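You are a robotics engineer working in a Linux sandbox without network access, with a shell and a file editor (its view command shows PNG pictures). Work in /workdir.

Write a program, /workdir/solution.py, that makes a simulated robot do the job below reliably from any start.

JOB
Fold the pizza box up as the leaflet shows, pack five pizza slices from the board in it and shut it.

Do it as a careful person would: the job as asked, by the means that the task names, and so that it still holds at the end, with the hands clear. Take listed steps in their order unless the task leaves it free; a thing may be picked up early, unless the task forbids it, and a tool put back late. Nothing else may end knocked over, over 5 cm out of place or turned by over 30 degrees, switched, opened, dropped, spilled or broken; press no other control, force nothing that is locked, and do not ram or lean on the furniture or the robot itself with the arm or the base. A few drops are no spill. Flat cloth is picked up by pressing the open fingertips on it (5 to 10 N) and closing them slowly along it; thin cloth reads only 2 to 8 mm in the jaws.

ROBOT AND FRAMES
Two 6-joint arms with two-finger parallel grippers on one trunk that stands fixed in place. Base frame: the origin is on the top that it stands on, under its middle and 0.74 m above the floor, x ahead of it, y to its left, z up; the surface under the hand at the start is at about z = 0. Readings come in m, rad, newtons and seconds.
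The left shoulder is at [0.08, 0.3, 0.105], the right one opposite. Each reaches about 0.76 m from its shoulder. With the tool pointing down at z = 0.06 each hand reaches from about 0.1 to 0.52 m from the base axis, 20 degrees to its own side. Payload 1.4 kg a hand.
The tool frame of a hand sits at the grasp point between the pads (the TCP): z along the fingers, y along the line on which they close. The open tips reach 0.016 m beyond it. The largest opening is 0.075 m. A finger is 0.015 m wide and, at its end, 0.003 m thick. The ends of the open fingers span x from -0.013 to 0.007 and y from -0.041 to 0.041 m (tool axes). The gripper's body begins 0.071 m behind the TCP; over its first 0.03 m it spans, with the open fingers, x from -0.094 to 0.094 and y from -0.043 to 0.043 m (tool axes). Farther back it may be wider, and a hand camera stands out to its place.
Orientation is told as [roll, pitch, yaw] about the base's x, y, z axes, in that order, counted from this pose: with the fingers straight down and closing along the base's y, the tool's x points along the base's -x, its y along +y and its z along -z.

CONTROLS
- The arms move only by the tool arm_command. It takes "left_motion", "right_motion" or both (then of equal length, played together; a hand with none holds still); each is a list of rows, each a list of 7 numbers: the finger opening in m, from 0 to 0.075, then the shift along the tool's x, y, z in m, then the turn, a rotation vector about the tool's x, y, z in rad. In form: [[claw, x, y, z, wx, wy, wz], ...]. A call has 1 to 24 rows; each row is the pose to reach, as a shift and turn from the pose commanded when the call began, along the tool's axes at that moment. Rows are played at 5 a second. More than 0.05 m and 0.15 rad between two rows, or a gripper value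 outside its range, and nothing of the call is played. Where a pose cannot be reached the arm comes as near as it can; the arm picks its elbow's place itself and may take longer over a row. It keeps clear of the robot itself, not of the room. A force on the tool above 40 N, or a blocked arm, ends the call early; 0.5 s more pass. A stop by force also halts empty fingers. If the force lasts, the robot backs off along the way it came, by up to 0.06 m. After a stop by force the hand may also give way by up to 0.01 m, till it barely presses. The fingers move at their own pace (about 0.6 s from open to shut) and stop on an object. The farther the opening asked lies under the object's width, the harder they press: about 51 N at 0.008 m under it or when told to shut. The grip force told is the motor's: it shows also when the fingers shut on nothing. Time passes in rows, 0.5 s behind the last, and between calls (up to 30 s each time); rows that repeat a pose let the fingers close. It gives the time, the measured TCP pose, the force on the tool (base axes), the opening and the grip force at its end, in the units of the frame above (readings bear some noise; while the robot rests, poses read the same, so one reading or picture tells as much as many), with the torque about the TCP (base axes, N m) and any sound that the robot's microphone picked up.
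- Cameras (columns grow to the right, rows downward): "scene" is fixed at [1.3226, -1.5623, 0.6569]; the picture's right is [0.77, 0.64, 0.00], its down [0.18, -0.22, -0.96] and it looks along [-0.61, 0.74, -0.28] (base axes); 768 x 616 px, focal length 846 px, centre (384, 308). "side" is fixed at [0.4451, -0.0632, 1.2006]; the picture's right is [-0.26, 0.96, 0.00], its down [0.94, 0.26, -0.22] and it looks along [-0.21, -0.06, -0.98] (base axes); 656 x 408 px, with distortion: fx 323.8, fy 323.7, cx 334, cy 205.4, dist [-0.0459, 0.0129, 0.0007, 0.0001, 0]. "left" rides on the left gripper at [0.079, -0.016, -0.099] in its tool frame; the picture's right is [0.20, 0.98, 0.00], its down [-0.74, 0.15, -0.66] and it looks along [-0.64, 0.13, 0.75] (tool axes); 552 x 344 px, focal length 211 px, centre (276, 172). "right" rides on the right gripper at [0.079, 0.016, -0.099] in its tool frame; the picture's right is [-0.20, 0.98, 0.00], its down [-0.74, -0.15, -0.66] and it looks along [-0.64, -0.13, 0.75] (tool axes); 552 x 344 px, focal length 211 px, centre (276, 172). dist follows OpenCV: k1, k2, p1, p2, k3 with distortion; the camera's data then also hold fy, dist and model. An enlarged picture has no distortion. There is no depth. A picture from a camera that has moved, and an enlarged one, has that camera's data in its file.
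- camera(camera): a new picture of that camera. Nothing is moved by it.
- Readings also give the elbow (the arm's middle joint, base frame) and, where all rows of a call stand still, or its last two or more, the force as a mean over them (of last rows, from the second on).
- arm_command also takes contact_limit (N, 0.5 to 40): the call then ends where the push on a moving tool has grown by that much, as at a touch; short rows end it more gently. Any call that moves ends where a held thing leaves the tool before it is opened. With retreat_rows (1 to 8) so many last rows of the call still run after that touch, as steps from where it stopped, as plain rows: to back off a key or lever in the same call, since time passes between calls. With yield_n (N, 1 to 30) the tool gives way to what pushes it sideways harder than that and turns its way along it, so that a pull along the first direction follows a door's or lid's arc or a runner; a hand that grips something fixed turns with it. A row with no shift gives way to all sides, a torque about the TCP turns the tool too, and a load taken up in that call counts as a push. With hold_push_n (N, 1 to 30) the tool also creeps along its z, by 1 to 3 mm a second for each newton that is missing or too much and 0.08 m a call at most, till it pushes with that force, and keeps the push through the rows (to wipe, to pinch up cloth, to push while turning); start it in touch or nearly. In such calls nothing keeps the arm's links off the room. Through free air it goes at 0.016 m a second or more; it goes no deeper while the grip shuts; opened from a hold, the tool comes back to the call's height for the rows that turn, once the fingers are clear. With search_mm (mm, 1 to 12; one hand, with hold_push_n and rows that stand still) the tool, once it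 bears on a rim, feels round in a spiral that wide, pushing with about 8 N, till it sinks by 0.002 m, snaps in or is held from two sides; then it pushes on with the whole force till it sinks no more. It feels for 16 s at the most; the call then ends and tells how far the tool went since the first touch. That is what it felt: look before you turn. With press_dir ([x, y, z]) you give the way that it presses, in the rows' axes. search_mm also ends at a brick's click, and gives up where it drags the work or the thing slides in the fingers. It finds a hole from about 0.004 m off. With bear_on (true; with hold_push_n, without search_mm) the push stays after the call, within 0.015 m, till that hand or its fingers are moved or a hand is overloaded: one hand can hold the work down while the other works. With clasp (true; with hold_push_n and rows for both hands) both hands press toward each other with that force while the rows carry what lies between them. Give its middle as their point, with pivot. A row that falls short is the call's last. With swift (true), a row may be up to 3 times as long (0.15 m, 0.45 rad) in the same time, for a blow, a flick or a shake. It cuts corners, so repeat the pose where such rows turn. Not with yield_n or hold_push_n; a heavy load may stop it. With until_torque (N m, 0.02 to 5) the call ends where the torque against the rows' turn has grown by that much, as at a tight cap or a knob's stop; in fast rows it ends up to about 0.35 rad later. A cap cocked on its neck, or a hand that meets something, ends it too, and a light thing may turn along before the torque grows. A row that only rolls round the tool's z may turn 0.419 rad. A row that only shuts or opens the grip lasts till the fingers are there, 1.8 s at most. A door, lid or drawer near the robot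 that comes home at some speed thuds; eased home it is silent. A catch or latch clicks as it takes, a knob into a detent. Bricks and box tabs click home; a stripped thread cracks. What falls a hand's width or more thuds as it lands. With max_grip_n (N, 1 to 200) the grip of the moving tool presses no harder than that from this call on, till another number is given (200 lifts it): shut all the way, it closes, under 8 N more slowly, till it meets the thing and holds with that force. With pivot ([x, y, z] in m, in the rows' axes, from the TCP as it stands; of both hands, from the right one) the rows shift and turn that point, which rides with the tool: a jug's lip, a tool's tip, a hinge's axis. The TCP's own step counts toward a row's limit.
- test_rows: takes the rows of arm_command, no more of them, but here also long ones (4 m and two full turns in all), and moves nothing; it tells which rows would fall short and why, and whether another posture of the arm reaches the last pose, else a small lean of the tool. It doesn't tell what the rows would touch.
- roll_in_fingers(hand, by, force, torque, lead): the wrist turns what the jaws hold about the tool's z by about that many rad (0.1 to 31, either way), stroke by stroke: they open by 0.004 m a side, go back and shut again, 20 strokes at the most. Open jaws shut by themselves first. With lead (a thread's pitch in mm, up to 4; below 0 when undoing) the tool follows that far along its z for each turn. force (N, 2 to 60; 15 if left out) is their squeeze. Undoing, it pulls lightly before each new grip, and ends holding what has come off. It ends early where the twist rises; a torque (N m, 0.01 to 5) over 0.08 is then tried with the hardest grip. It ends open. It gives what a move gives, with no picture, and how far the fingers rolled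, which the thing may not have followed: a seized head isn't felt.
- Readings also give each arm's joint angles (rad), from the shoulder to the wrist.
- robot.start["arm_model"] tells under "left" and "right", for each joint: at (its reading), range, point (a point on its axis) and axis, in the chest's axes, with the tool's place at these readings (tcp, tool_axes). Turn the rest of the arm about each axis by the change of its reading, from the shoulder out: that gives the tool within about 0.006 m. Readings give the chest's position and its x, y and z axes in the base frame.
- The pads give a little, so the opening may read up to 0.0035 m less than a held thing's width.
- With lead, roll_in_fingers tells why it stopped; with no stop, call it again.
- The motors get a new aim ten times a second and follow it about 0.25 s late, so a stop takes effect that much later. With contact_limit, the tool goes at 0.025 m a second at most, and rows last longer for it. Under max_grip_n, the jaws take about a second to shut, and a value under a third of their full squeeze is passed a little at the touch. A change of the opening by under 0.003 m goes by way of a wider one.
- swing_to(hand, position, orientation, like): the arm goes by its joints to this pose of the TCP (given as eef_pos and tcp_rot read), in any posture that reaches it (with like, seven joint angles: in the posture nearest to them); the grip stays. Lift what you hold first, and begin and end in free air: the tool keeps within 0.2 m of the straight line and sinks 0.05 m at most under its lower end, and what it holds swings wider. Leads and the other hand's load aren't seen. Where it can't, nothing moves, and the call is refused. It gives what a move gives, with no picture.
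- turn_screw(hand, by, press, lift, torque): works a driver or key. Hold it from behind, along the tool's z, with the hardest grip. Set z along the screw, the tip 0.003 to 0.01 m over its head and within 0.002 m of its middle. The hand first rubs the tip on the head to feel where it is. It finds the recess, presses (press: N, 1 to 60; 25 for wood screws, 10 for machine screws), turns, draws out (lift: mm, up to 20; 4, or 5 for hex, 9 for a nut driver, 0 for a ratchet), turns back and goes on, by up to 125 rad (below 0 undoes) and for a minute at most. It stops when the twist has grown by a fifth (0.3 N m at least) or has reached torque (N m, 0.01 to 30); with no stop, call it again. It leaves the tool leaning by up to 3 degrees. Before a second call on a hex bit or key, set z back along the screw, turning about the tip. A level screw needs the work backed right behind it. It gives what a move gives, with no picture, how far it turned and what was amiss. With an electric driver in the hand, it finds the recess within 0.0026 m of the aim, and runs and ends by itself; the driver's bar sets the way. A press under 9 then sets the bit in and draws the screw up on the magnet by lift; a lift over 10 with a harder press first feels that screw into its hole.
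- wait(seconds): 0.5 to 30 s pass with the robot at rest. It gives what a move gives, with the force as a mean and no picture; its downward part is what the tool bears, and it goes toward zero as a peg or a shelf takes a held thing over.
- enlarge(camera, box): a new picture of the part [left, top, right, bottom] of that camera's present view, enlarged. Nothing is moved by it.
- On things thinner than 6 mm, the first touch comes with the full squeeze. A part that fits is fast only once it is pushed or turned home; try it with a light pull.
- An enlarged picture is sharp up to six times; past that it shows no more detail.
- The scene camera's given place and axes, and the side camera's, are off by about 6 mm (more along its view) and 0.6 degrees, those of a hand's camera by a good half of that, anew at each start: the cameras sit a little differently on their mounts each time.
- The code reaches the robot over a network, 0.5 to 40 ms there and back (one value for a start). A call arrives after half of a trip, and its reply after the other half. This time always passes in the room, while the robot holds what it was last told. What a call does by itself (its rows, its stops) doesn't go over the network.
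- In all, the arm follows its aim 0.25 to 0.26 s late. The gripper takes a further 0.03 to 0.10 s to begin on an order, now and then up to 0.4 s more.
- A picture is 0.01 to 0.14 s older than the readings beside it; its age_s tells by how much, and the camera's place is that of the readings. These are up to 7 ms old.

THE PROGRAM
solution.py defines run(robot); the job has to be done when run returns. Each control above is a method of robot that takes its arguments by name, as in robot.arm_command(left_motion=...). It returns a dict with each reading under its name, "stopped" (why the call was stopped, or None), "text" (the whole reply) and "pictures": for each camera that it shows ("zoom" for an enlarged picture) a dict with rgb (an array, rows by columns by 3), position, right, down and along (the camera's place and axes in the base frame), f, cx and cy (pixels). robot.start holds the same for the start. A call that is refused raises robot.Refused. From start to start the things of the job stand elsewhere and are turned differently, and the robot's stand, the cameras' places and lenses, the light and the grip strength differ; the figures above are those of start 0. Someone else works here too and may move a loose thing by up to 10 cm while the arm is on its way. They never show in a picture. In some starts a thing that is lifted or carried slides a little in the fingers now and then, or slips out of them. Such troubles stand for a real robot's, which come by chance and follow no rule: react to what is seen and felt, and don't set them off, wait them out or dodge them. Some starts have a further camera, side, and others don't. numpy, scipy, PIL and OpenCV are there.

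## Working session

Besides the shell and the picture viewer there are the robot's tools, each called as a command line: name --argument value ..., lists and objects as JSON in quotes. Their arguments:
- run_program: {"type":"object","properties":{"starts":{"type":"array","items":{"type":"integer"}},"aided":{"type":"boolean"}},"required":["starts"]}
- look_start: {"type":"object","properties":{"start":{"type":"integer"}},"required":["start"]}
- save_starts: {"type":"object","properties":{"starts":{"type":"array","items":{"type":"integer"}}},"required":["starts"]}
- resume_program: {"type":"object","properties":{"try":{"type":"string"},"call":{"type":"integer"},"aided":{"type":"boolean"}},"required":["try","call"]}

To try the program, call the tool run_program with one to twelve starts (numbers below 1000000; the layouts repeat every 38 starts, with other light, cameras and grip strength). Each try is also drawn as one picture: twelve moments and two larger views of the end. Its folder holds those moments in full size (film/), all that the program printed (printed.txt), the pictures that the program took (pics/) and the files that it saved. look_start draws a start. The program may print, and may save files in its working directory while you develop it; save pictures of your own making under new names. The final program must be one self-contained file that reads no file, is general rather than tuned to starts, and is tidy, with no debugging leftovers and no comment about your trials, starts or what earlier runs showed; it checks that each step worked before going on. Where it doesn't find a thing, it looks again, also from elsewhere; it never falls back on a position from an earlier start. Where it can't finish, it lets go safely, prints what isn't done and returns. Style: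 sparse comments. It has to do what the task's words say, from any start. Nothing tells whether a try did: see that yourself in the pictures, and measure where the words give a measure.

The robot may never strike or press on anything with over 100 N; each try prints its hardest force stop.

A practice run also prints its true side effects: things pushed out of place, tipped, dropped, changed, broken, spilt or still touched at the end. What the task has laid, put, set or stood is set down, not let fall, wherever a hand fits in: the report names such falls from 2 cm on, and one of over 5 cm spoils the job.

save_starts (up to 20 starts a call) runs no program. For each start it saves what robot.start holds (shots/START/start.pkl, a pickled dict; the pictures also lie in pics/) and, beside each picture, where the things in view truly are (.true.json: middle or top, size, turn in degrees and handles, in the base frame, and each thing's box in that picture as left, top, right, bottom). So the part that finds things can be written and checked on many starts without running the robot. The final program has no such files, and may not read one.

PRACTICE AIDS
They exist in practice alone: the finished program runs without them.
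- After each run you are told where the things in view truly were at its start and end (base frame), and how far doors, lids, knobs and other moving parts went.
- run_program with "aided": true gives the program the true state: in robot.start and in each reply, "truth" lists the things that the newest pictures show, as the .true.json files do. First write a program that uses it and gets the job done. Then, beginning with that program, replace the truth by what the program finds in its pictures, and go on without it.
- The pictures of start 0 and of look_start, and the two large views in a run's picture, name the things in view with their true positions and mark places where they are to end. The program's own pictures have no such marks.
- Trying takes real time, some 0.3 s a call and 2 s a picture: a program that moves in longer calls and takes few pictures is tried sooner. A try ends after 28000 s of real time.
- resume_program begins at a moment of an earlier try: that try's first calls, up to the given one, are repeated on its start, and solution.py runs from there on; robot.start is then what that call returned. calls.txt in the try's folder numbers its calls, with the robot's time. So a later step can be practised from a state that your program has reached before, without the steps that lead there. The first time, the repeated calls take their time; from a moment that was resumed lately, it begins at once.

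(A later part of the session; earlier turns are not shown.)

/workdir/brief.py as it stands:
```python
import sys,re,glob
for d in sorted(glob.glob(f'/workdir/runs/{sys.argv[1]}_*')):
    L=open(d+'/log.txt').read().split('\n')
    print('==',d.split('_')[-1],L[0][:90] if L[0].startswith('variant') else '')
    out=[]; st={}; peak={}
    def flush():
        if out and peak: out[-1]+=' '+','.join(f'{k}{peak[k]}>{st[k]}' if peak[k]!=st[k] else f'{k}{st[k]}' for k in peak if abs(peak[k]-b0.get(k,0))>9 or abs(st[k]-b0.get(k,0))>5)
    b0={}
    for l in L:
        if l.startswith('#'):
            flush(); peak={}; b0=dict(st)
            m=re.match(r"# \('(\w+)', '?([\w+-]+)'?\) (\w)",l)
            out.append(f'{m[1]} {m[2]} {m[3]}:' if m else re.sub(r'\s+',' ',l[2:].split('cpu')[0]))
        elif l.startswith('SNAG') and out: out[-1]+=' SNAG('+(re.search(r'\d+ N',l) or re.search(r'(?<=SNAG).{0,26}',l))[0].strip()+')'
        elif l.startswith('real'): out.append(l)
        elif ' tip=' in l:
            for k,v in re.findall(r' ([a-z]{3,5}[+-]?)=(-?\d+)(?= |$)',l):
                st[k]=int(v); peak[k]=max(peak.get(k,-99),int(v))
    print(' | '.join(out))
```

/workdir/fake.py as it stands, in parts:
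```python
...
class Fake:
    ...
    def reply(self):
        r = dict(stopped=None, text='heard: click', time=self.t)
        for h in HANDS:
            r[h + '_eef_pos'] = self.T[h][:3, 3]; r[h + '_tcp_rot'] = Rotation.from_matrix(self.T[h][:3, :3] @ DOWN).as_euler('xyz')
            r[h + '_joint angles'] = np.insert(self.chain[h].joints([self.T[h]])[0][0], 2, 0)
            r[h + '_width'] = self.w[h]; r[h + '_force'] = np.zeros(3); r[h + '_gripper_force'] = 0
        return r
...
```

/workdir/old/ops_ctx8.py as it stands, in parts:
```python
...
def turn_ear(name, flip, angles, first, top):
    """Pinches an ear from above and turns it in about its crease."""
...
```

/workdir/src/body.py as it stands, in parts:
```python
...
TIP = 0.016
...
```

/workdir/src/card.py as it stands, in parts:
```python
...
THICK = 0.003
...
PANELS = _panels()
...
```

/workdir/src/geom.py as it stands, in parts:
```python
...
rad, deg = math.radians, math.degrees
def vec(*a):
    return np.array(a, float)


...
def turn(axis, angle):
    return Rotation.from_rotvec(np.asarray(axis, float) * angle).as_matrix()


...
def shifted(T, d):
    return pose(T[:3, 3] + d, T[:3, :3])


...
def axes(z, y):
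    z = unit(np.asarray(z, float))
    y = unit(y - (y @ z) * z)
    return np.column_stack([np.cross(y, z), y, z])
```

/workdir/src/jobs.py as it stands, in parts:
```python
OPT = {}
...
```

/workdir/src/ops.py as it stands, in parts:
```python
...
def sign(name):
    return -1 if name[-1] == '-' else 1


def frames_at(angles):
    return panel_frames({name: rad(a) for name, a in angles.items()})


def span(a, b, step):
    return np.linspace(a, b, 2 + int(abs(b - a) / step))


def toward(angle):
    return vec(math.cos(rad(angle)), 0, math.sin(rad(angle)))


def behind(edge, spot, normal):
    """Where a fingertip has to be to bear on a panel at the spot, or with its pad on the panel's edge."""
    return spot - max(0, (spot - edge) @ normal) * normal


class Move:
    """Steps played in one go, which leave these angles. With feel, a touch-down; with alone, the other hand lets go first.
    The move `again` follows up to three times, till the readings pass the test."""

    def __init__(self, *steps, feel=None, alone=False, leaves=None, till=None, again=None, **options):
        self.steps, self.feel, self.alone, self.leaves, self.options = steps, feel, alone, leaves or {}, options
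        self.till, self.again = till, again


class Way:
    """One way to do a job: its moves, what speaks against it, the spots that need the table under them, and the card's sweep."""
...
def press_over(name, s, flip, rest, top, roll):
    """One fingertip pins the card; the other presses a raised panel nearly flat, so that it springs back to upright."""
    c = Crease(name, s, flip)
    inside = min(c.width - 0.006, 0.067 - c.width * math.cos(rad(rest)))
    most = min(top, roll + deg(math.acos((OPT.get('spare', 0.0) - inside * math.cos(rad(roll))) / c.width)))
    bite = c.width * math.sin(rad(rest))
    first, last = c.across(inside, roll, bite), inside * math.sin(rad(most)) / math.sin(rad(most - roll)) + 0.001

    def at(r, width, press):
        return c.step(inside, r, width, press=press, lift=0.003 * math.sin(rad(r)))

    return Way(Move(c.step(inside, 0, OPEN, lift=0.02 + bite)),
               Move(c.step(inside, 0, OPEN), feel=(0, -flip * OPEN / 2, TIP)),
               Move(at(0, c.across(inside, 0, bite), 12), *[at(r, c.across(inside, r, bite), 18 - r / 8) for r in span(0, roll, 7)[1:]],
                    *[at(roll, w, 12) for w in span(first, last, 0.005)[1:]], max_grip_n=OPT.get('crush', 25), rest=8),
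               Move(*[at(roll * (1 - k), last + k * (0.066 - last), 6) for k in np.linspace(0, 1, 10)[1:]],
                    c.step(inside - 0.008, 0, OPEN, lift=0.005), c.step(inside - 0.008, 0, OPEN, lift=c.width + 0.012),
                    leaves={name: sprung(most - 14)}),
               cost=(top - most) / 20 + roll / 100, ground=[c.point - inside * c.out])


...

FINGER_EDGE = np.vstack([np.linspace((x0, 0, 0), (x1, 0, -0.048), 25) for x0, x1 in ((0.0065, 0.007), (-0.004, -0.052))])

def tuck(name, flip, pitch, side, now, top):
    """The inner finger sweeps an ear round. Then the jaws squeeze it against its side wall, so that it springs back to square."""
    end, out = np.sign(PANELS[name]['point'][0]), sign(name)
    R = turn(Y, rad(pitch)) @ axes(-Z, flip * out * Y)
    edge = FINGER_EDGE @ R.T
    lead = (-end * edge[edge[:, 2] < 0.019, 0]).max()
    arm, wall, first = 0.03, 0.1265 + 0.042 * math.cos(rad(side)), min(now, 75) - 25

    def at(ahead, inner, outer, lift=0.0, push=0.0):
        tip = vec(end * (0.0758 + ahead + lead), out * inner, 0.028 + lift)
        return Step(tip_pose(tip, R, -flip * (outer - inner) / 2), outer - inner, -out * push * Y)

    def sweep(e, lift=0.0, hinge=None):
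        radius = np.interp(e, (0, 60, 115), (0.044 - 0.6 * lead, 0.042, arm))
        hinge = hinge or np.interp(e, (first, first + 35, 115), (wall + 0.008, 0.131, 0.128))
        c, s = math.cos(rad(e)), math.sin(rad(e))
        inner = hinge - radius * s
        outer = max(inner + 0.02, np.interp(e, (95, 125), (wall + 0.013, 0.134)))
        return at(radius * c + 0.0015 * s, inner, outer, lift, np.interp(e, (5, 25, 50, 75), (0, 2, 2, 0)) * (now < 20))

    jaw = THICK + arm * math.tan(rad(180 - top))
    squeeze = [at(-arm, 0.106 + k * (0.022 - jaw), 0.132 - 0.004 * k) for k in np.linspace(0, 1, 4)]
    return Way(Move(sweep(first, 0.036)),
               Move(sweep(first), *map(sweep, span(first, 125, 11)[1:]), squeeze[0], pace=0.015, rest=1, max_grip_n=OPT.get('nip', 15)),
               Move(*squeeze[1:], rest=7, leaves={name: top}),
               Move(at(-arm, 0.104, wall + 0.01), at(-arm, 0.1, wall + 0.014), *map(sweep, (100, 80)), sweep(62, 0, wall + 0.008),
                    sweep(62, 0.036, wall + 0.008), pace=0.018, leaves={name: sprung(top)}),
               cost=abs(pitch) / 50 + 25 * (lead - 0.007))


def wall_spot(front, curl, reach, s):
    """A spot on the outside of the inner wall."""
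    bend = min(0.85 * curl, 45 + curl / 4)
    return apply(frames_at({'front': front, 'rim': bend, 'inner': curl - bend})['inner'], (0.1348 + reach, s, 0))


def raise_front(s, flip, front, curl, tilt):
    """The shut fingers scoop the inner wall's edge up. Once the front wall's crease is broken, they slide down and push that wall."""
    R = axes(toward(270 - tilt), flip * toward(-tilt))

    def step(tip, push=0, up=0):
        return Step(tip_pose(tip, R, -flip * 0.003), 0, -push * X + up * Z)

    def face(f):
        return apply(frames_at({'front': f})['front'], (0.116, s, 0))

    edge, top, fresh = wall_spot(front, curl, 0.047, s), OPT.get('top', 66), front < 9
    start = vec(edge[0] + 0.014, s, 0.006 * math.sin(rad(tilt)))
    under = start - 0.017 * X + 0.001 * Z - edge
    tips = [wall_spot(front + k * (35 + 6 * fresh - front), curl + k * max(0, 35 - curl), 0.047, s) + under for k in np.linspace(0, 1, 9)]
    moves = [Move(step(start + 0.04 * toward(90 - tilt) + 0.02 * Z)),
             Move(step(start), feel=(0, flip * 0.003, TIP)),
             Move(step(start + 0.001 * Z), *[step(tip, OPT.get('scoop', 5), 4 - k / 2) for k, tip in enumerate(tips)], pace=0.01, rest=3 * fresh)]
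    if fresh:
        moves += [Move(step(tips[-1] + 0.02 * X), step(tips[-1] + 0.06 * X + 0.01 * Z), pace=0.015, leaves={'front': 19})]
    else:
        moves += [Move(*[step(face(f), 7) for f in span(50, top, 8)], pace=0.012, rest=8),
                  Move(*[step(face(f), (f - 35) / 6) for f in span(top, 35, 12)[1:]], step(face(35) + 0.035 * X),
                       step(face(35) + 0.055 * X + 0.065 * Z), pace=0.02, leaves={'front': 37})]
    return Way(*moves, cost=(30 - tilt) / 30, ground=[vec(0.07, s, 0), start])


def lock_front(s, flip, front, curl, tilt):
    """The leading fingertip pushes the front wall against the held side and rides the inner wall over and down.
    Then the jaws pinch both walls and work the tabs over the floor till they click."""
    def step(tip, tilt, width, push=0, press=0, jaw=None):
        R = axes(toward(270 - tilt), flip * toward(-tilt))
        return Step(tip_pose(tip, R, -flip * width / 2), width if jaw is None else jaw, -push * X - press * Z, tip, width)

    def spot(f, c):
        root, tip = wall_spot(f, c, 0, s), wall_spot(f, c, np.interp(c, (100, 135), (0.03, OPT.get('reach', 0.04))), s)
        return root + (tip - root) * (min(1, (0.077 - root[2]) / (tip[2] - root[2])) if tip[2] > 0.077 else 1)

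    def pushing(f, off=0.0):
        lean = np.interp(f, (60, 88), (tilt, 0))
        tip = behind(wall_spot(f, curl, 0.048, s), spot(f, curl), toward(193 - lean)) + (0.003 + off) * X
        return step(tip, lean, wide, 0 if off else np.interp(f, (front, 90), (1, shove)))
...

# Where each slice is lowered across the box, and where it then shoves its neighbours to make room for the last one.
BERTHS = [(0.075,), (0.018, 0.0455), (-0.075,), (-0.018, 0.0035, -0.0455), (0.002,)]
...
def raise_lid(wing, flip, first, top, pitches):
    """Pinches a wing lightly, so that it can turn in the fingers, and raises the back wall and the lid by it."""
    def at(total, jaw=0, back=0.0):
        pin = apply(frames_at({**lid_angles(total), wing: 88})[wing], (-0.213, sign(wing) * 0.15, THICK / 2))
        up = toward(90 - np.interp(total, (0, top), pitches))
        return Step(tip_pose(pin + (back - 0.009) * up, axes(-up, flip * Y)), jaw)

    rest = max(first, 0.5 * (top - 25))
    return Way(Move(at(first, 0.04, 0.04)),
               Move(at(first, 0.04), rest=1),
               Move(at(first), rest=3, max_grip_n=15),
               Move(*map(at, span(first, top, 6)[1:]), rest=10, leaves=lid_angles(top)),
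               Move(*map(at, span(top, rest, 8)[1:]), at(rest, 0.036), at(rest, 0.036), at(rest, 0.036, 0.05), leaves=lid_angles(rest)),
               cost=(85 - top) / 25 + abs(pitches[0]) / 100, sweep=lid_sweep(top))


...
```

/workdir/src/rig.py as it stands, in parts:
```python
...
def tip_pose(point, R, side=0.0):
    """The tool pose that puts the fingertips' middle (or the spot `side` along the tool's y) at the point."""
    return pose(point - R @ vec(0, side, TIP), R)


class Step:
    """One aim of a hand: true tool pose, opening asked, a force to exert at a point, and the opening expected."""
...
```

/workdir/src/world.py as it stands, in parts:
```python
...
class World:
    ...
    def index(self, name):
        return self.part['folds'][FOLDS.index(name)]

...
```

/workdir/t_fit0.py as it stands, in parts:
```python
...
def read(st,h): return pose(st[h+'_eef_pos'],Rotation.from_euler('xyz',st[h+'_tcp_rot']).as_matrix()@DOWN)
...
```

```bash
cd /workdir; python3 brief.py 043 2>/dev/null | awk '/start1$|start1 /,/start11/' | head -70; cat fk.sh fs.sh; cat src/e20.py src/e21.py
```

```text
== start1 variant 2 {'wing': (70, 155), 'flap': (66, 145), 'ear': (66, 150), 'rate': 4.5, 'late': 5}
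pry side+ r: side+24 | pry side- r: SNAG(40 N) | pry side- r: SNAG(40 N) | pry side- r: SNAG(40 N) side-20 | pry side- r: side-98>48 | press side- r: side-136>73 | press side- r: side-140>90 | drag right [ 312.5 -171.2 124.3]  side-80 | press side+ r: side+46>18,side-89 | drag right [ 323.2 -178.9 42.4]  side-80 | pry side+ r: side+90>43 | press side+ r: side+141>76 | tuck ear+ l: ear+19>6,side+104>76 | tuck ear+ l: ear+85>47,side+87>77 | tuck heel- r: heel-99>54 | tuck heel- r: heel-94>54,side-92>80 | tuck ear- r: ear-144>78,side-90 | drag right [ 293.5 -183.1 126.1]  side-80 | tuck heel+ r: heel+169>91,side+90>76 | pry inner r: rim15 | pry inner r: inner10>1,rim55>27 | raise front l: ear+53,front34>13,rim49>27,side+63 | raise front l: front31>14,rim43>27 | raise front l: ear+58,front42>19,rim38>27 | raise front l: ear+78>52,front70>30,side-88 | drag right [291. -89.3 103.6]   | drag right [272.6 -93.4 104.6]  ear-78,side-80 | lock front l: ear-89,side-89,ear+116>90,front91,inner110>92,rim97>89,side+89 | pry flap r: flap18 | pry flap r: flap132>66 | pry wing- r: wing-23 | pry wing- r: SNAG(43 N) wing-51 | press wing- r: wing-145>78 | drag right [406.3 -82.8 65.7]  | drag left [445.4 -62.4 46.3]  | pry wing+ r: wing+24 | press wing+ r: wing+52>24 | pry wing+ r: wing+127>62 | press wing+ r: wing+138>74 | press flap r: flap122>66 | drag left [425.3 -61.5 70.2]  | drag right [365. -80.2 119.5]  | raise lid r: wing+90>74,lid56>0 | raise lid r: lid60>0,wing+90>74 | raise lid r: lid60>0,wing+91>74 | raise lid r: lid64>0,wing+91>75 | press flap r: lid26>21,flap135>74 | pack0 slice l:  | pack1 slice l: | pack2 slice l: | pack3 slice r: SNAG(stopped in row 4 (right h) | pack3 slice r: | pack4 slice l: | drag left [328.4 -80.6 118.6]  | shut lid r: | real 2264 sim 1111 cpu 147
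== start11 variant 7 {'side': (78, 172), 'heel': (84, 175), 'stay': 60, 'side_view': 1, 'grip': 19} /
#!/bin/bash
for n in "$@"; do OMP_NUM_THREADS=1 timeout 900 python3 fake.py $n > f$n.txt 2>&1; done
for n in "$@"; do echo -n "== $n: "; sed -E "s/ cost.*//; s/ cpu [0-9]+\.[0-9].*//; s/[(',)]//g; s/ slice//" f$n.txt | tail -50 | tr '\n' '|' | cut -c1-800; echo; done


def run(robot):
    note(robot.start)
    variant('e23', [dict(f=(2, 3, 4, 6, 8)), dict(f=(1.2, 2.5, 5, 7, 10))])
    g = Hands(robot)
    w = g.world
    g.site = true_site()
    w.put_box(true_box())
    try:
        calibrate0(g, 'left', [((0.0, 0.1, 0.09), 0, (10, 0)), ((0.05, 0.08, 0.08), 80, (25, 0))])
        for piece, f in zip(list(g.site.slices), OPT['f']):
            picks = {k: p for k, p in g.picks(piece).items() if k[0] == 'left'}
            (h, pitch), (cost, _, T) = min(picks.items(), key=lambda p: p[1][0] + abs(p[0][1]) / 40)
            above = shifted(T, 0.05 * Z)
            g.travel(h, Step(above, 0.062))
            g.move(h, Step(shifted(T, 0.02 * Z), 0.062), Step(T, 0.062), pace=0.012, rest=1)
            t = g.now['time']
            g.move(h, Step(T, 0), rest=0, max_grip_n=f)
            log('force', f, 'pitch', pitch, 't', round(g.now['time'] - t, 1), 'w', g.width(h), g.now[h + '_gripper_force'])
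            g.move(h, Step(T, 0), rest=5)
            log('   w', g.width(h), g.now[h + '_gripper_force'])
            g.move(h, Step(above, 0), Step(shifted(above, 0.1 * Z) @ pose(R=turn(Z, 0.5)), 0), Step(above, 0), pace=0.04)
            g.view('scene', T[:3, 3], 0.15)
            log('   w', g.width(h), g.now[h + '_gripper_force'], [(t['centre'], t['tilt']) for t in TRUTH['slices'] if t['centre'][2] > 0.03])
            g.move(h, Step(T, 0), pace=0.012, rest=1)
            g.move(h, *[Step(T, 0.055)] * 3, Step(above, 0.055))
            g.view(h)
    finally:
        dump(g)


def lever2(name, s, flip, o):
    c = Crease(name, s, flip)
    inside, first, top = o.get('span', 0.070) - c.width, o.get('first', -3.5), 48
    press, push, grip = o.get('press', 23), o.get('push', 6), o.get('grip', 14)

    def rolled(roll, jaw=0):
        r = max(0, roll)
        return c.step(inside, roll, c.across(inside, roll, 0), jaw, press * (1 - r / 150), 0.003 * math.sin(rad(r)), push * (1 - r / 60))

    last = c.across(inside, top, 0)
    rate = o.get('rate', 1.5)
    rolls = list(np.arange(first, 28, rate)[1:]) + list(np.linspace(28, top, 7))
    moves = [Move(c.step(inside, -3, OPEN, lift=0.02)), Move(c.step(inside, -3, OPEN), feel=(0, -flip * OPEN / 2, TIP)),
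             Move(c.step(inside, first, OPEN, press=press), rest=1, max_grip_n=200),
             Move(rolled(first), rest=2, max_grip_n=o.get('grip0', grip))]
    for a, b in itertools.pairwise((-9, 10, 16, 22, 30, 99) if o.get('split') else (-9, 3, 99) if 'grip0' in o else (-9, 99)):
        moves += [Move(*[rolled(r) for r in rolls if a <= r < b], max_grip_n=grip if a > 0 else o.get('grip0', grip))]
    return Way(*moves, Move(c.step(inside, top, last, OPEN, 3), c.step(inside, top - 10, OPEN, lift=0.004), c.step(inside, 15, OPEN, lift=0.01),
                    c.step(0.01, 0, OPEN, lift=0.06)),
               ground=[c.point - inside * c.out, c.point + c.width * c.out])


def run(robot):
    note(robot.start)
    variant('e26', [dict(k=k) for k in range(12)])
    V = [dict(split=1), dict(), dict(grip=18), dict(grip=10), dict(rate=3), dict(grip0=12, grip=21, push=4), dict(split=1, grip0=12, grip=18, rate=2.5), dict(push=0)]
    g = Packer(robot)
    w = g.world
    g.job_name = ('calibrate', '')
    try:
        g.view('side')
        g.site = true_site()
        w.put_box(true_box())
        for h in sorted(HANDS, key=lambda h: np.linalg.norm(w.chain[h].base - w.x[:2])):
            with contextlib.suppress(Snag):
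                for v in g.calibration_views(h):
                    w.fit([v])
        OFF[:2] = w.x[:2] - true_box()[:2, 3]
        log('off', OFF * 1e3)
        k = OPT['k']
        for name in ['side+', 'side-', 'wing+', 'wing-', 'flap', 'inner'] * 3:
            a = true_angles()
            if (a[name] + a['rim'] + a['front'] if name == 'inner' else a[name]) > 1.5 or g.now['time'] > 230:
                continue
            o = V[k % len(V)]
            job = Job(('pry', name), 0, a, {}, lambda: [lever2(name, s, flip, o) for s in PLACES[kind(name)] for flip in (1, -1)],
                      ['front', 'rim', 'inner'] if name == 'inner' else [name])
            choice = g.choose([job])
            if not choice:
                continue
            g.job_name = job.name
            log(f'# {job.name} {choice[1]} V{k % len(V)} call {COUNT[0]} t={g.now["time"]:.0f}')
            k += 1
            try:
                g.perform(*choice)
            except Snag as e:
                log('SNAG', e)
                g.recover()
            true_look(g, choice[1])
    finally:
        dump(g)
```

```bash
cd /workdir; cat src/kin.py; ls; cat brief.py
```

```text
# The gripper as boxes in the tool's axes: fingers, rail, motor and camera.
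GRIPPER = np.array([((-50, -45, -54), (7, 45, 16)), ((-94, -47, -75), (7, 47, -54)), ((-94, -33, -200), (-12, 33, -75)),
                    ((-12, -28, -122), (98, 28, -88))]) / 1000


class Chain:
    """Closed-form kinematics of one arm, measured off the robot's own arm model."""

    def __init__(self, start, hand):
        m = start['arm_model'][hand]
        chest = vec(*start['chest position'])
        use = [0, 1, 3, 4, 5, 6]
        self.at = np.array(m['at'])[use]
        self.range = np.array(m['range'])[use]
        self.point = np.array(m['point'])[use] + chest
        self.axis = np.array([unit(vec(*a)) for a in np.array(m['axis'])[use]])
        u, _, vt = np.linalg.svd(np.array(m['tool_axes']).T)
        self.home = pose(chest + m['tcp'], u @ vt)
        self.twist = np.zeros((6, 4, 4))
        self.twist[:, :3, :3] = np.cross(np.eye(3), self.axis[:, None])
        self.twist[:, :3, 3] = np.cross(self.point, self.axis)
        self.base = self.point[0, :2]
        self.sign = np.sign([self.axis[0, 2], 1, 1, 1, 1, 1])
        out = np.cross(self.axis[1], Z)
        self.yaw0 = math.atan2(out[1], out[0]) - self.sign[0] * self.at[0]
        n = np.cross(self.axis[4], self.axis[5])
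        s = np.linalg.solve(np.column_stack([self.axis[4], -self.axis[5], n]), self.point[5] - self.point[4])
        wrist = self.point[4] + s[0] * self.axis[4]
        self.wrist = apply(inv(self.home), wrist)
        plane = [complex(p[2], (p[:2] - self.base) @ out[:2]) for p in (*self.point[1:4], wrist)]
        self.shoulder = plane[0]
        self.links = np.diff(plane)
        self.rest = turn(Z, -self.yaw0 - self.sign[0] * self.at[0])
        self.tilt_axis = self.rest @ self.axis[4]
        self.roll_axis = self.rest @ self.axis[5]

    def frames(self, q):
        """How each link has moved from the model's posture; for one posture or a stack of them."""
        d = (np.asarray(q) - self.at)[..., None, None]
        T = np.eye(4) + np.sin(d) * self.twist + (1 - np.cos(d)) * (self.twist @ self.twist)
        return list(itertools.accumulate(np.moveaxis(T, -3, 0), np.matmul))

    def forward(self, q):
        return self.frames(q)[-1] @ self.home

    def jacobian(self, q):
        F = self.frames(q)
        axis = np.array([T[:3, :3] @ a for T, a in zip(F, self.axis)])
        point = np.array([apply(T, p) for T, p in zip(F, self.point)])
        return np.hstack([np.cross(axis, (F[-1] @ self.home)[:3, 3] - point), axis]).T

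    def joints(self, Ts, error=0.0):
        """Joint readings for a stack of tool poses, and how far each pose is from the arm's limits (rad)."""
        Ts = np.asarray(Ts)
        R = Ts[:, :3, :3]
        w = Ts[:, :3, 3] + R @ self.wrist
        d = w[:, :2] - self.base
        yaw = np.arctan2(d[:, 1], d[:, 0])
        out = np.column_stack([np.cos(yaw), np.sin(yaw), 0 * yaw])
        side = np.cross(Z, out)
        z = R[:, :, 2]
        lean = np.arcsin(np.clip((z * side).sum(1), -1, 1))
        pitch = np.arctan2((z * out).sum(1), z[:, 2]) % (2 * math.pi)
        z0 = self.rest @ self.home[:3, 2]
        swing = pitch - math.atan2(z0[0], z0[2]) % (2 * math.pi)
        a, b, c = self.links
        reach = w[:, 2] + 1j * np.hypot(*d.T) - c * np.exp(1j * swing) - self.shoulder
        cos = (np.abs(reach) ** 2 - abs(a) ** 2 - abs(b) ** 2) / (2 * abs(a) * abs(b))
        bend = np.arccos(np.clip(cos, -1, 1))
        d3 = bend - np.angle(b / a)
        d2 = np.angle(reach / (a + b * np.exp(1j * d3)))
        q = np.empty((len(Ts), 6))
        q[:, 0] = self.sign[0] * wrap(yaw - self.yaw0)
        q[:, 1] = self.at[1] + d2
        q[:, 2] = self.at[2] + d3
        q[:, 3] = self.at[3] + wrap(swing - d2 - d3)
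        q[:, 4] = self.at[4] + np.sign(self.tilt_axis[0]) * (lean - math.asin(z0[1]))
        x = np.cross(side, z)
        x /= np.maximum(np.linalg.norm(x, axis=1, keepdims=True), 1e-9)
        roll = np.arctan2((np.cross(x, R[:, :, 0]) * z).sum(1), (x * R[:, :, 0]).sum(1))
        x0, h0 = unit(np.cross(Y, z0)), self.rest @ self.home[:3, 0]
        roll -= math.atan2(np.cross(x0, h0) @ z0, x0 @ h0)
        q[:, 5] = self.at[5] + np.sign(self.roll_axis @ z0) * wrap(roll)
        q -= error
        room = np.minimum(q - self.range[:, 0], self.range[:, 1] - q).min(1)
        room = np.minimum(room, np.where(cos < 1, bend - 0.25, -0.25 - (cos - 1)))
        close = np.nonzero((np.hypot(*d.T) < 0.27) & (room > 0))[0]
        for share, radius in ((0, 0.062), (0.25, 0.041), (0.5, 0.041)):
            spot = self.shoulder + share * a * np.exp(1j * d2[close, None])
            spot = np.r_[self.base, 0] + spot.imag * out[close] + spot.real * Z - Ts[close, :3, 3]
            spot = np.einsum('nji,nj->ni', R[close], spot)[:, None]
            apart = np.linalg.norm(np.maximum(np.maximum(GRIPPER[:, 0] - spot, spot - GRIPPER[:, 1]), 0), axis=2).min(1)
            room[close] = np.minimum(room[close], 10 * (apart - radius))
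        return q, room
__pycache__
base.py
brief.py
build.sh
f0.txt
f1.txt
f10.txt
f11.txt
f12.txt
f13.txt
f14.txt
f15.txt
f17.txt
f18.txt
f3.txt
f4.txt
f5.txt
f6.txt
f8.txt
f9.txt
fail0.pkl
fail10.pkl
fail13.pkl
fail18.pkl
fail3.pkl
fail4.pkl
fail8.pkl
fail9.pkl
fake.py
fk.sh
fs.sh
last.sh
log.txt
mont.py
old
pics
rec.py
runs
shots
solution.py
src
start0
t_arms.py
t_body.py
t_calls.py
t_err.py
t_fit0.py
t_fit1.py
t_fs.py
t_fs2.py
t_fs3.py
t_grip.py
t_k.py
t_kin.py
t_lid.py
t_lk.py
t_lock.py
t_map.py
t_map2.py
t_meet.py
t_path.py
t_pinch.py
t_plate.py
t_pry.py
t_rect.py
t_stop.py
t_tab.py
t_tab2.py
t_tab3.py
t_top.py
tables.pkl
import sys,re,glob
for d in sorted(glob.glob(f'/workdir/runs/{sys.argv[1]}_*')):
    L=open(d+'/log.txt').read().split('\n')
    print('==',d.split('_')[-1],L[0][:90] if L[0].startswith('variant') else '')
    out=[]; st={}; peak={}
    def flush():
        if out and peak: out[-1]+=' '+','.join(f'{k}{peak[k]}>{st[k]}' if peak[k]!=st[k] else f'{k}{st[k]}' for k in peak if abs(peak[k]-b0.get(k,0))>9 or abs(st[k]-b0.get(k,0))>5)
    b0={}
    for l in L:
        if l.startswith('#'):
            flush(); peak={}; b0=dict(st)
            m=re.match(r"# \('(\w+)', '?([\w+-]+)'?\) (\w)",l)
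            out.append(f'{m[1]} {m[2]} {m[3]}:' if m else re.sub(r'\s+',' ',l[2:].split('cpu')[0]))
        elif l.startswith('SNAG') and out: out[-1]+=' SNAG('+(re.search(r'\d+ N',l) or re.search(r'(?<=SNAG).{0,26}',l))[0].strip()+')'
        elif l.startswith('real'): out.append(l)
        elif ' tip=' in l:
            for k,v in re.findall(r' ([a-z]{3,5}[+-]?)=(-?\d+)(?= |$)',l):
                st[k]=int(v); peak[k]=max(peak.get(k,-99),int(v))
    print(' | '.join(out))
```

```bash
cd /workdir; mkdir -p old/v043; cp src/*.py old/v043/; cat fake.py; python3 - <<'EOF'
import re
def sub(path, a, b, n=1):
    s=open(path).read()
    assert s.count(a)>=1, (path, a[:60])
    open(path,'w').write(s.replace(a,b) if n==0 else s.replace(a,b,n))

# ops
sub('src/ops.py','''    The move `again` follows up to three times, till the readings pass the test."""

    def __init__(self, *steps, feel=None, alone=False, leaves=None, till=None, again=None, **options):
        self.steps, self.feel, self.alone, self.leaves, self.options = steps, feel, alone, leaves or {}, options
        self.till, self.again = till, again
''','''    With pinches, card has to be in the jaws at its end. The moves `again` follow one by one, till the readings pass the test."""

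    def __init__(self, *steps, feel=None, alone=False, pinches=False, leaves=None, till=None, again=(), **options):
        self.steps, self.feel, self.alone, self.leaves, self.options = steps, feel, alone, leaves or {}, options
        self.pinches, self.till, self.again = pinches, till, again
''')
sub('src/ops.py','''FINGER_EDGE = ''','''def turn_ear(name, flip, lean, side, now, top):
    """Pinches an ear from above and turns it in past square, so that it springs back to square."""
    end, out = np.sign(PANELS[name]['point'][0]), sign(name)
    R = turn(Z, rad(lean)) @ axes(-out * Y, flip * Z)
    grip = tip_pose(vec(end * (0.1198 if R[0, 0] * end > 0 else 0.1108), out * 0.161, THICK / 2), R)

    def at(angle, jaw=0.0, lift=0.0, wall=np.clip(side, 78, 82)):
        T = frames_at({'side' + name[-1]: wall, name: angle})[name] @ grip
        return Step(shifted(T, -lift * T[:3, 2]), jaw, span=max(jaw, THICK))

    rest = max(now, 0.55 * top)
    return Way(Move(at(now, 0.04, 0.035, side)),
               Move(at(now, 0.04, 0, side), rest=1),
               Move(at(now, 0, 0, side), rest=4, max_grip_n=OPT.get('pinch', 40), pinches=True),
               Move(*map(at, span(now, top, 8)), rest=OPT.get('dwell', 6), leaves={name: top}),
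               Move(*map(at, span(top, rest, 8)[1:]), at(rest, 0.025), at(rest, 0.025), at(rest, 0.025, 0.04), leaves={name: rest}),
               cost=abs(lean) / 40)


FINGER_EDGE = ''')
sub('src/ops.py','''               cost=abs(pitch) / 50 + 25 * (lead - 0.007))''','''               cost=0.8 + abs(pitch) / 50 + 60 * (lead - 0.007))''')
s=open('src/ops.py').read()
a=s.index('def raise_front'); b=s.index('# Where each slice')
s=s[:a]+'''def raise_front(s, flip, front, curl, tilt):
    """The shut fingers scoop the inner wall's edge up and swing it on round the front wall's crease."""
    R = axes(toward(270 - tilt), flip * toward(-tilt))

    def step(tip, push=0, up=0):
        return Step(tip_pose(tip, R, -flip * 0.003), 0, -push * X + up * Z)

    def swung(by):
        crease = vec(0.079, s, 0)
        return crease + turn(-Y, rad(by)) @ (tips[-1] - crease) * np.interp(by, (0, 25), (1, OPT.get('shrink', 0.91)))

    edge, most = wall_spot(front, curl, 0.047, s), OPT.get('swing', 38)
    start = vec(edge[0] + 0.014, s, max(0.006 * math.sin(rad(tilt)), edge[2] - 0.03))
    under = np.maximum(start - 0.017 * X + 0.001 * Z - edge, -0.012)
    tips = [wall_spot(front + k * (41 - front), curl + k * max(0, 35 - curl), 0.047, s) + under for k in np.linspace(0, 1, 9)]
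    return Way(Move(step(start + 0.04 * toward(90 - tilt) + 0.02 * Z)),
               Move(step(start), feel=(0, flip * 0.003, TIP) if edge[2] < 0.03 else None),
               Move(step(start + 0.001 * Z), *[step(tip, 5, 4 - k / 2) for k, tip in enumerate(tips)], pace=0.01, rest=1),
               Move(*[step(swung(by), 5) for by in span(0, most, 6)[1:]], pace=0.01, rest=6),
               Move(*[step(swung(by), max(0, by / 8)) for by in span(most, -10, 12)[1:]], step(swung(-10) + 0.035 * X + 0.01 * Z),
                    step(swung(-10) + 0.04 * X + 0.04 * Z), pace=0.02, leaves={'front': 35}),
               cost=(30 - tilt) / 30, ground=[vec(0.07, s, 0), start])


def lock_front(s, flip, front, curl, tilt):
    """The leading fingertip pushes the front wall against the held side and rides the inner wall over and down.
    Then the jaws pinch both walls and work the tabs over the floor till they click."""
    def step(tip, tilt, width, push=0, press=0, jaw=None):
        R = axes(toward(270 - tilt), flip * toward(-tilt))
        return Step(tip_pose(tip, R, -flip * width / 2), width if jaw is None else jaw, -push * X - press * Z, tip, width)

    def spot(f, c, reach=None):
        root, tip = wall_spot(f, c, 0, s), wall_spot(f, c, reach or np.interp(c, (100, 135), (0.03, 0.04)), s)
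        return root + (tip - root) * (min(1, (0.077 - root[2]) / (tip[2] - root[2])) if tip[2] > 0.077 else 1)

    def pushing(f, off=0.0):
        lean = np.interp(f, (60, 88), (tilt, 0))
        tip = behind(wall_spot(f, curl, 0.048, s), spot(f, curl, 0.03 - 0.012 * bent), toward(193 - lean)) + (0.003 + off) * toward(90 * bent)
        return step(tip, lean, wide, *((0, 0) if off else (np.interp(f, (front, 90), (1, 5)) + 3 * bent, 12 * bent)))

    def folding(c):
        c = max(c, curl + 12 * bent)
        tip, lean = spot(90, c) + np.interp(c, (60, 90), (0.002, 0)) * X, np.interp(c, (110, 150), (0, -5))
        width = min(wide, np.interp(c, (80, 100, 130), (0.06, 0.02, 0)) + (vec(0.0805, s, 0.052) - tip) @ toward(-lean))
        return step(tip, lean, width, np.interp(c, (60, 120), (5, 3)), np.interp(c, (curl - 30, 60 + 50 * bent, 120, 160), (2, 10, 10, 4)))

    def pinch(lean=0, press=0):
        return step(home, lean, 0.01, 2, press, 0)

    def rock(press, grip):
        return Move(*[pinch(lean, press) for lean in (0, -15, -15, 5, 5, -15, -15, 5, 5, 0)], rest=1, max_grip_n=grip)

    wide, bent, curl = 0.056, np.interp(curl, (55, 90), (0, 1)), min(curl, 120)
    front = min(front - 12 * (1 - bent), 55 + 25 * bent)
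    start, home = pushing(front, 0.022), spot(90, 180)
    sweep = [(*wall_spot(90, c, 0.05, v), 0.006) for c in range(0, 180, 15) for v in (-0.12, -0.1, 0.1, 0.12)]
    down = [folding(c) for c in span(100, 135, 6)[1:]]
    ease = Move(*map(folding, (120, 105, 90, 76, 76, 76, 84, 92, 92, 80, 80, 88, 96, 100, 100)), *down, rest=1)
    return Way(Move(Step(shifted(start.T, 0.04 * Z), wide)),
               Move(start, rest=1),
               Move(*map(pushing, span(front, 90, 6)), pace=0.008, rest=2, max_grip_n=200),
               Move(*map(folding, span(min(curl + 5, 70), 75, 6)), pace=0.005, rest=1),
               Move(*map(folding, (80, 84, 88, 92, 92, 80, 80, 88, 96, 96, 84, 84, 92, 96, 100)), pace=0.005, rest=2),
               Move(*down, rest=1, till=lambda reply, hand: reply[hand + '_force'][2] < 18, again=[ease] * 3),
               Move(*map(folding, span(135, 160, 7)[1:]), rest=1),
               Move(pinch(-5), rest=5, till=lambda reply, hand: reply['clicks'] >= 2,
                    again=[rock(0, 200), rock(8, 14), rock(0, 30), rock(10, 8), rock(10, 200), rock(8, 14)]),
               Move(pinch(), *[step(home - 0.012 * X + z * Z, 0, 0.034) for z in (0, 0, 0, 0.06)], max_grip_n=200),
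               cost=(20 - tilt) / 30 + abs(s) * 5, ground=[vec(0.07, s, 0)], sweep=sweep)


'''+s[b:]
open('src/ops.py','w').write(s)
sub('src/ops.py','''max_grip_n=OPT.get('crush', 25), rest=8),''','''max_grip_n=OPT.get('crush', 25), rest=OPT.get('linger', 8)),''')
sub('src/ops.py','''               Move(at(first), rest=3, max_grip_n=15),''','''               Move(at(first), rest=4, max_grip_n=15, pinches=True),''')
EOF
```

```text
"""Kinematic stand-in for the robot, to test the planning."""
import pickle, sys, json, glob, time
for f in 'geom kin card body world space rig ops site plan jobs sight packer dev'.split():
    exec(open(f'/workdir/src/{f}.py').read())
LOG = sys.stdout
TABLES = {}
def things(n):
    T = {}; sl = {}
    for f in glob.glob(f'/workdir/shots/{n}/pics/*.true.json'):
        for t in json.load(open(f))['things']:
            T[t['name']] = t
            if t['name'] == 'pizza slice': sl[tuple(t['centre'])] = t
    return T, list(sl.values())
class Fake:
    class Refused(Exception): pass
    def __init__(self, n):
        self.start = pickle.load(open(f'/workdir/shots/{n}/start.pkl', 'rb'))
        self.chain = {h: Chain(self.start, h) for h in HANDS}
        self.T = {h: read_pose(self.start, h) for h in HANDS}
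        self.w = {h: 0.075 for h in HANDS}
        self.t = 0
    def reply(self):
        r = dict(stopped=None, text='heard: click', time=self.t)
        for h in HANDS:
            r[h + '_eef_pos'] = self.T[h][:3, 3]; r[h + '_tcp_rot'] = Rotation.from_matrix(self.T[h][:3, :3] @ DOWN).as_euler('xyz')
            r[h + '_joint angles'] = np.insert(self.chain[h].joints([self.T[h]])[0][0], 2, 0)
            r[h + '_width'] = self.w[h]; r[h + '_force'] = np.zeros(3); r[h + '_gripper_force'] = 0
        return r
    def arm_command(self, **a):
        for h in HANDS:
            if h + '_motion' in a:
                row = a[h + '_motion'][-1]
                self.T[h] = self.T[h] @ pose(row[1:4], turn(row[4:], 1.0)); self.w[h] = max(row[0], 0.042 if a.get('max_grip_n') == 6.5 else 0.003)
                self.t += 0.5 + 0.2 * len(a[h + '_motion'])
        return self.reply()
    def swing_to(self, hand, position, orientation, like):
        self.T[hand] = pose(position, Rotation.from_euler('xyz', orientation).as_matrix() @ DOWN)
        return self.reply()
def feel(self, hand, step, spot, height, stay=0):
    self.move(hand, step); return 0.0
Rig.feel = feel
Hands.play = _play
Hands.take_hold = _take
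Hands.check_box = lambda self, hand: self.world.box()
Hands.check_slice = lambda self, hand, piece: piece
def setup(n):
    T, sl = things(n)
    g = Hands(Fake(n)); w = g.world
    TRUTH.update(box=T['pizza box'], board=T.get('board') or dict(centre=np.mean([t['centre'] for t in sl],0),yaw=sl[0]['yaw']), slices=sl)
    g.site = true_site()
    g.site.table, g.site.half = pickle.load(open('/workdir/tables.pkl', 'rb'))[n]
    w.put_box(true_box())
    return g
def restore(n):
    g = setup(n)
    a, g.world.x, g.site.slices, g.robot.T, g.robot.w, g.aim0, g.holding = pickle.load(open(f'/workdir/fail{n}.pkl', 'rb'))
    g.now = g.robot.reply()
    for h in HANDS: g.rebase(h, g.robot.w[h])
    return g, a
def go(n):
    g = setup(n); w = g.world
    a = dict.fromkeys(FOLDS, 0.0)
    picks = None; snags = 0
    for _ in range(70):
        if picks is None or len(picks) != len(g.site.slices): picks = [g.picks(p) for p in g.site.slices]
        jobs = coming_jobs(a, picks)
        if not jobs: print('DONE', round(g.now['time']), 'cpu', round(time.process_time())); break
        t = time.process_time()
        ready = ready_jobs(jobs)
        state = pickle.dumps((a, w.x, g.site.slices, g.robot.T, g.robot.w, None, g.holding))
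        try:
            choice = g.choose(ready)
            if choice:
                job, h = choice[:2]
                g.job_name = job.name
                g.perform(*choice)
                a.update(job.after)
                for name, v in a.items(): w.assume(w.index(name), rad(v), 0)
                print(f'{job.name[0]} {job.name[1]} {h[0]} cost {choice[2].cost:.1f} t={g.now["time"]:.0f} cpu {time.process_time() - t:.1f}', flush=True)
            else:
                g.job_name = ('drag', 'box')
                h = g.relocate(jobs, ready)
                print(f'#{h[0]}', *(w.x[:3] * [1e3, 1e3, 57.3]).round().astype(int), f'cpu {time.process_time() - t:.1f}', flush=True)
        except Snag as e:
            print('SNAG', e, [j.name for j in ready], flush=True)
            open(f'/workdir/fail{n}.pkl', 'wb').write(state)
            g.tries[g.job_name] += 1; snags += 1
            if 'place' in str(e) or snags > 3: break
if __name__ == '__main__':
    SAID.add('heard: click'); log = lambda *a: None
    go(int(sys.argv[1]))
```

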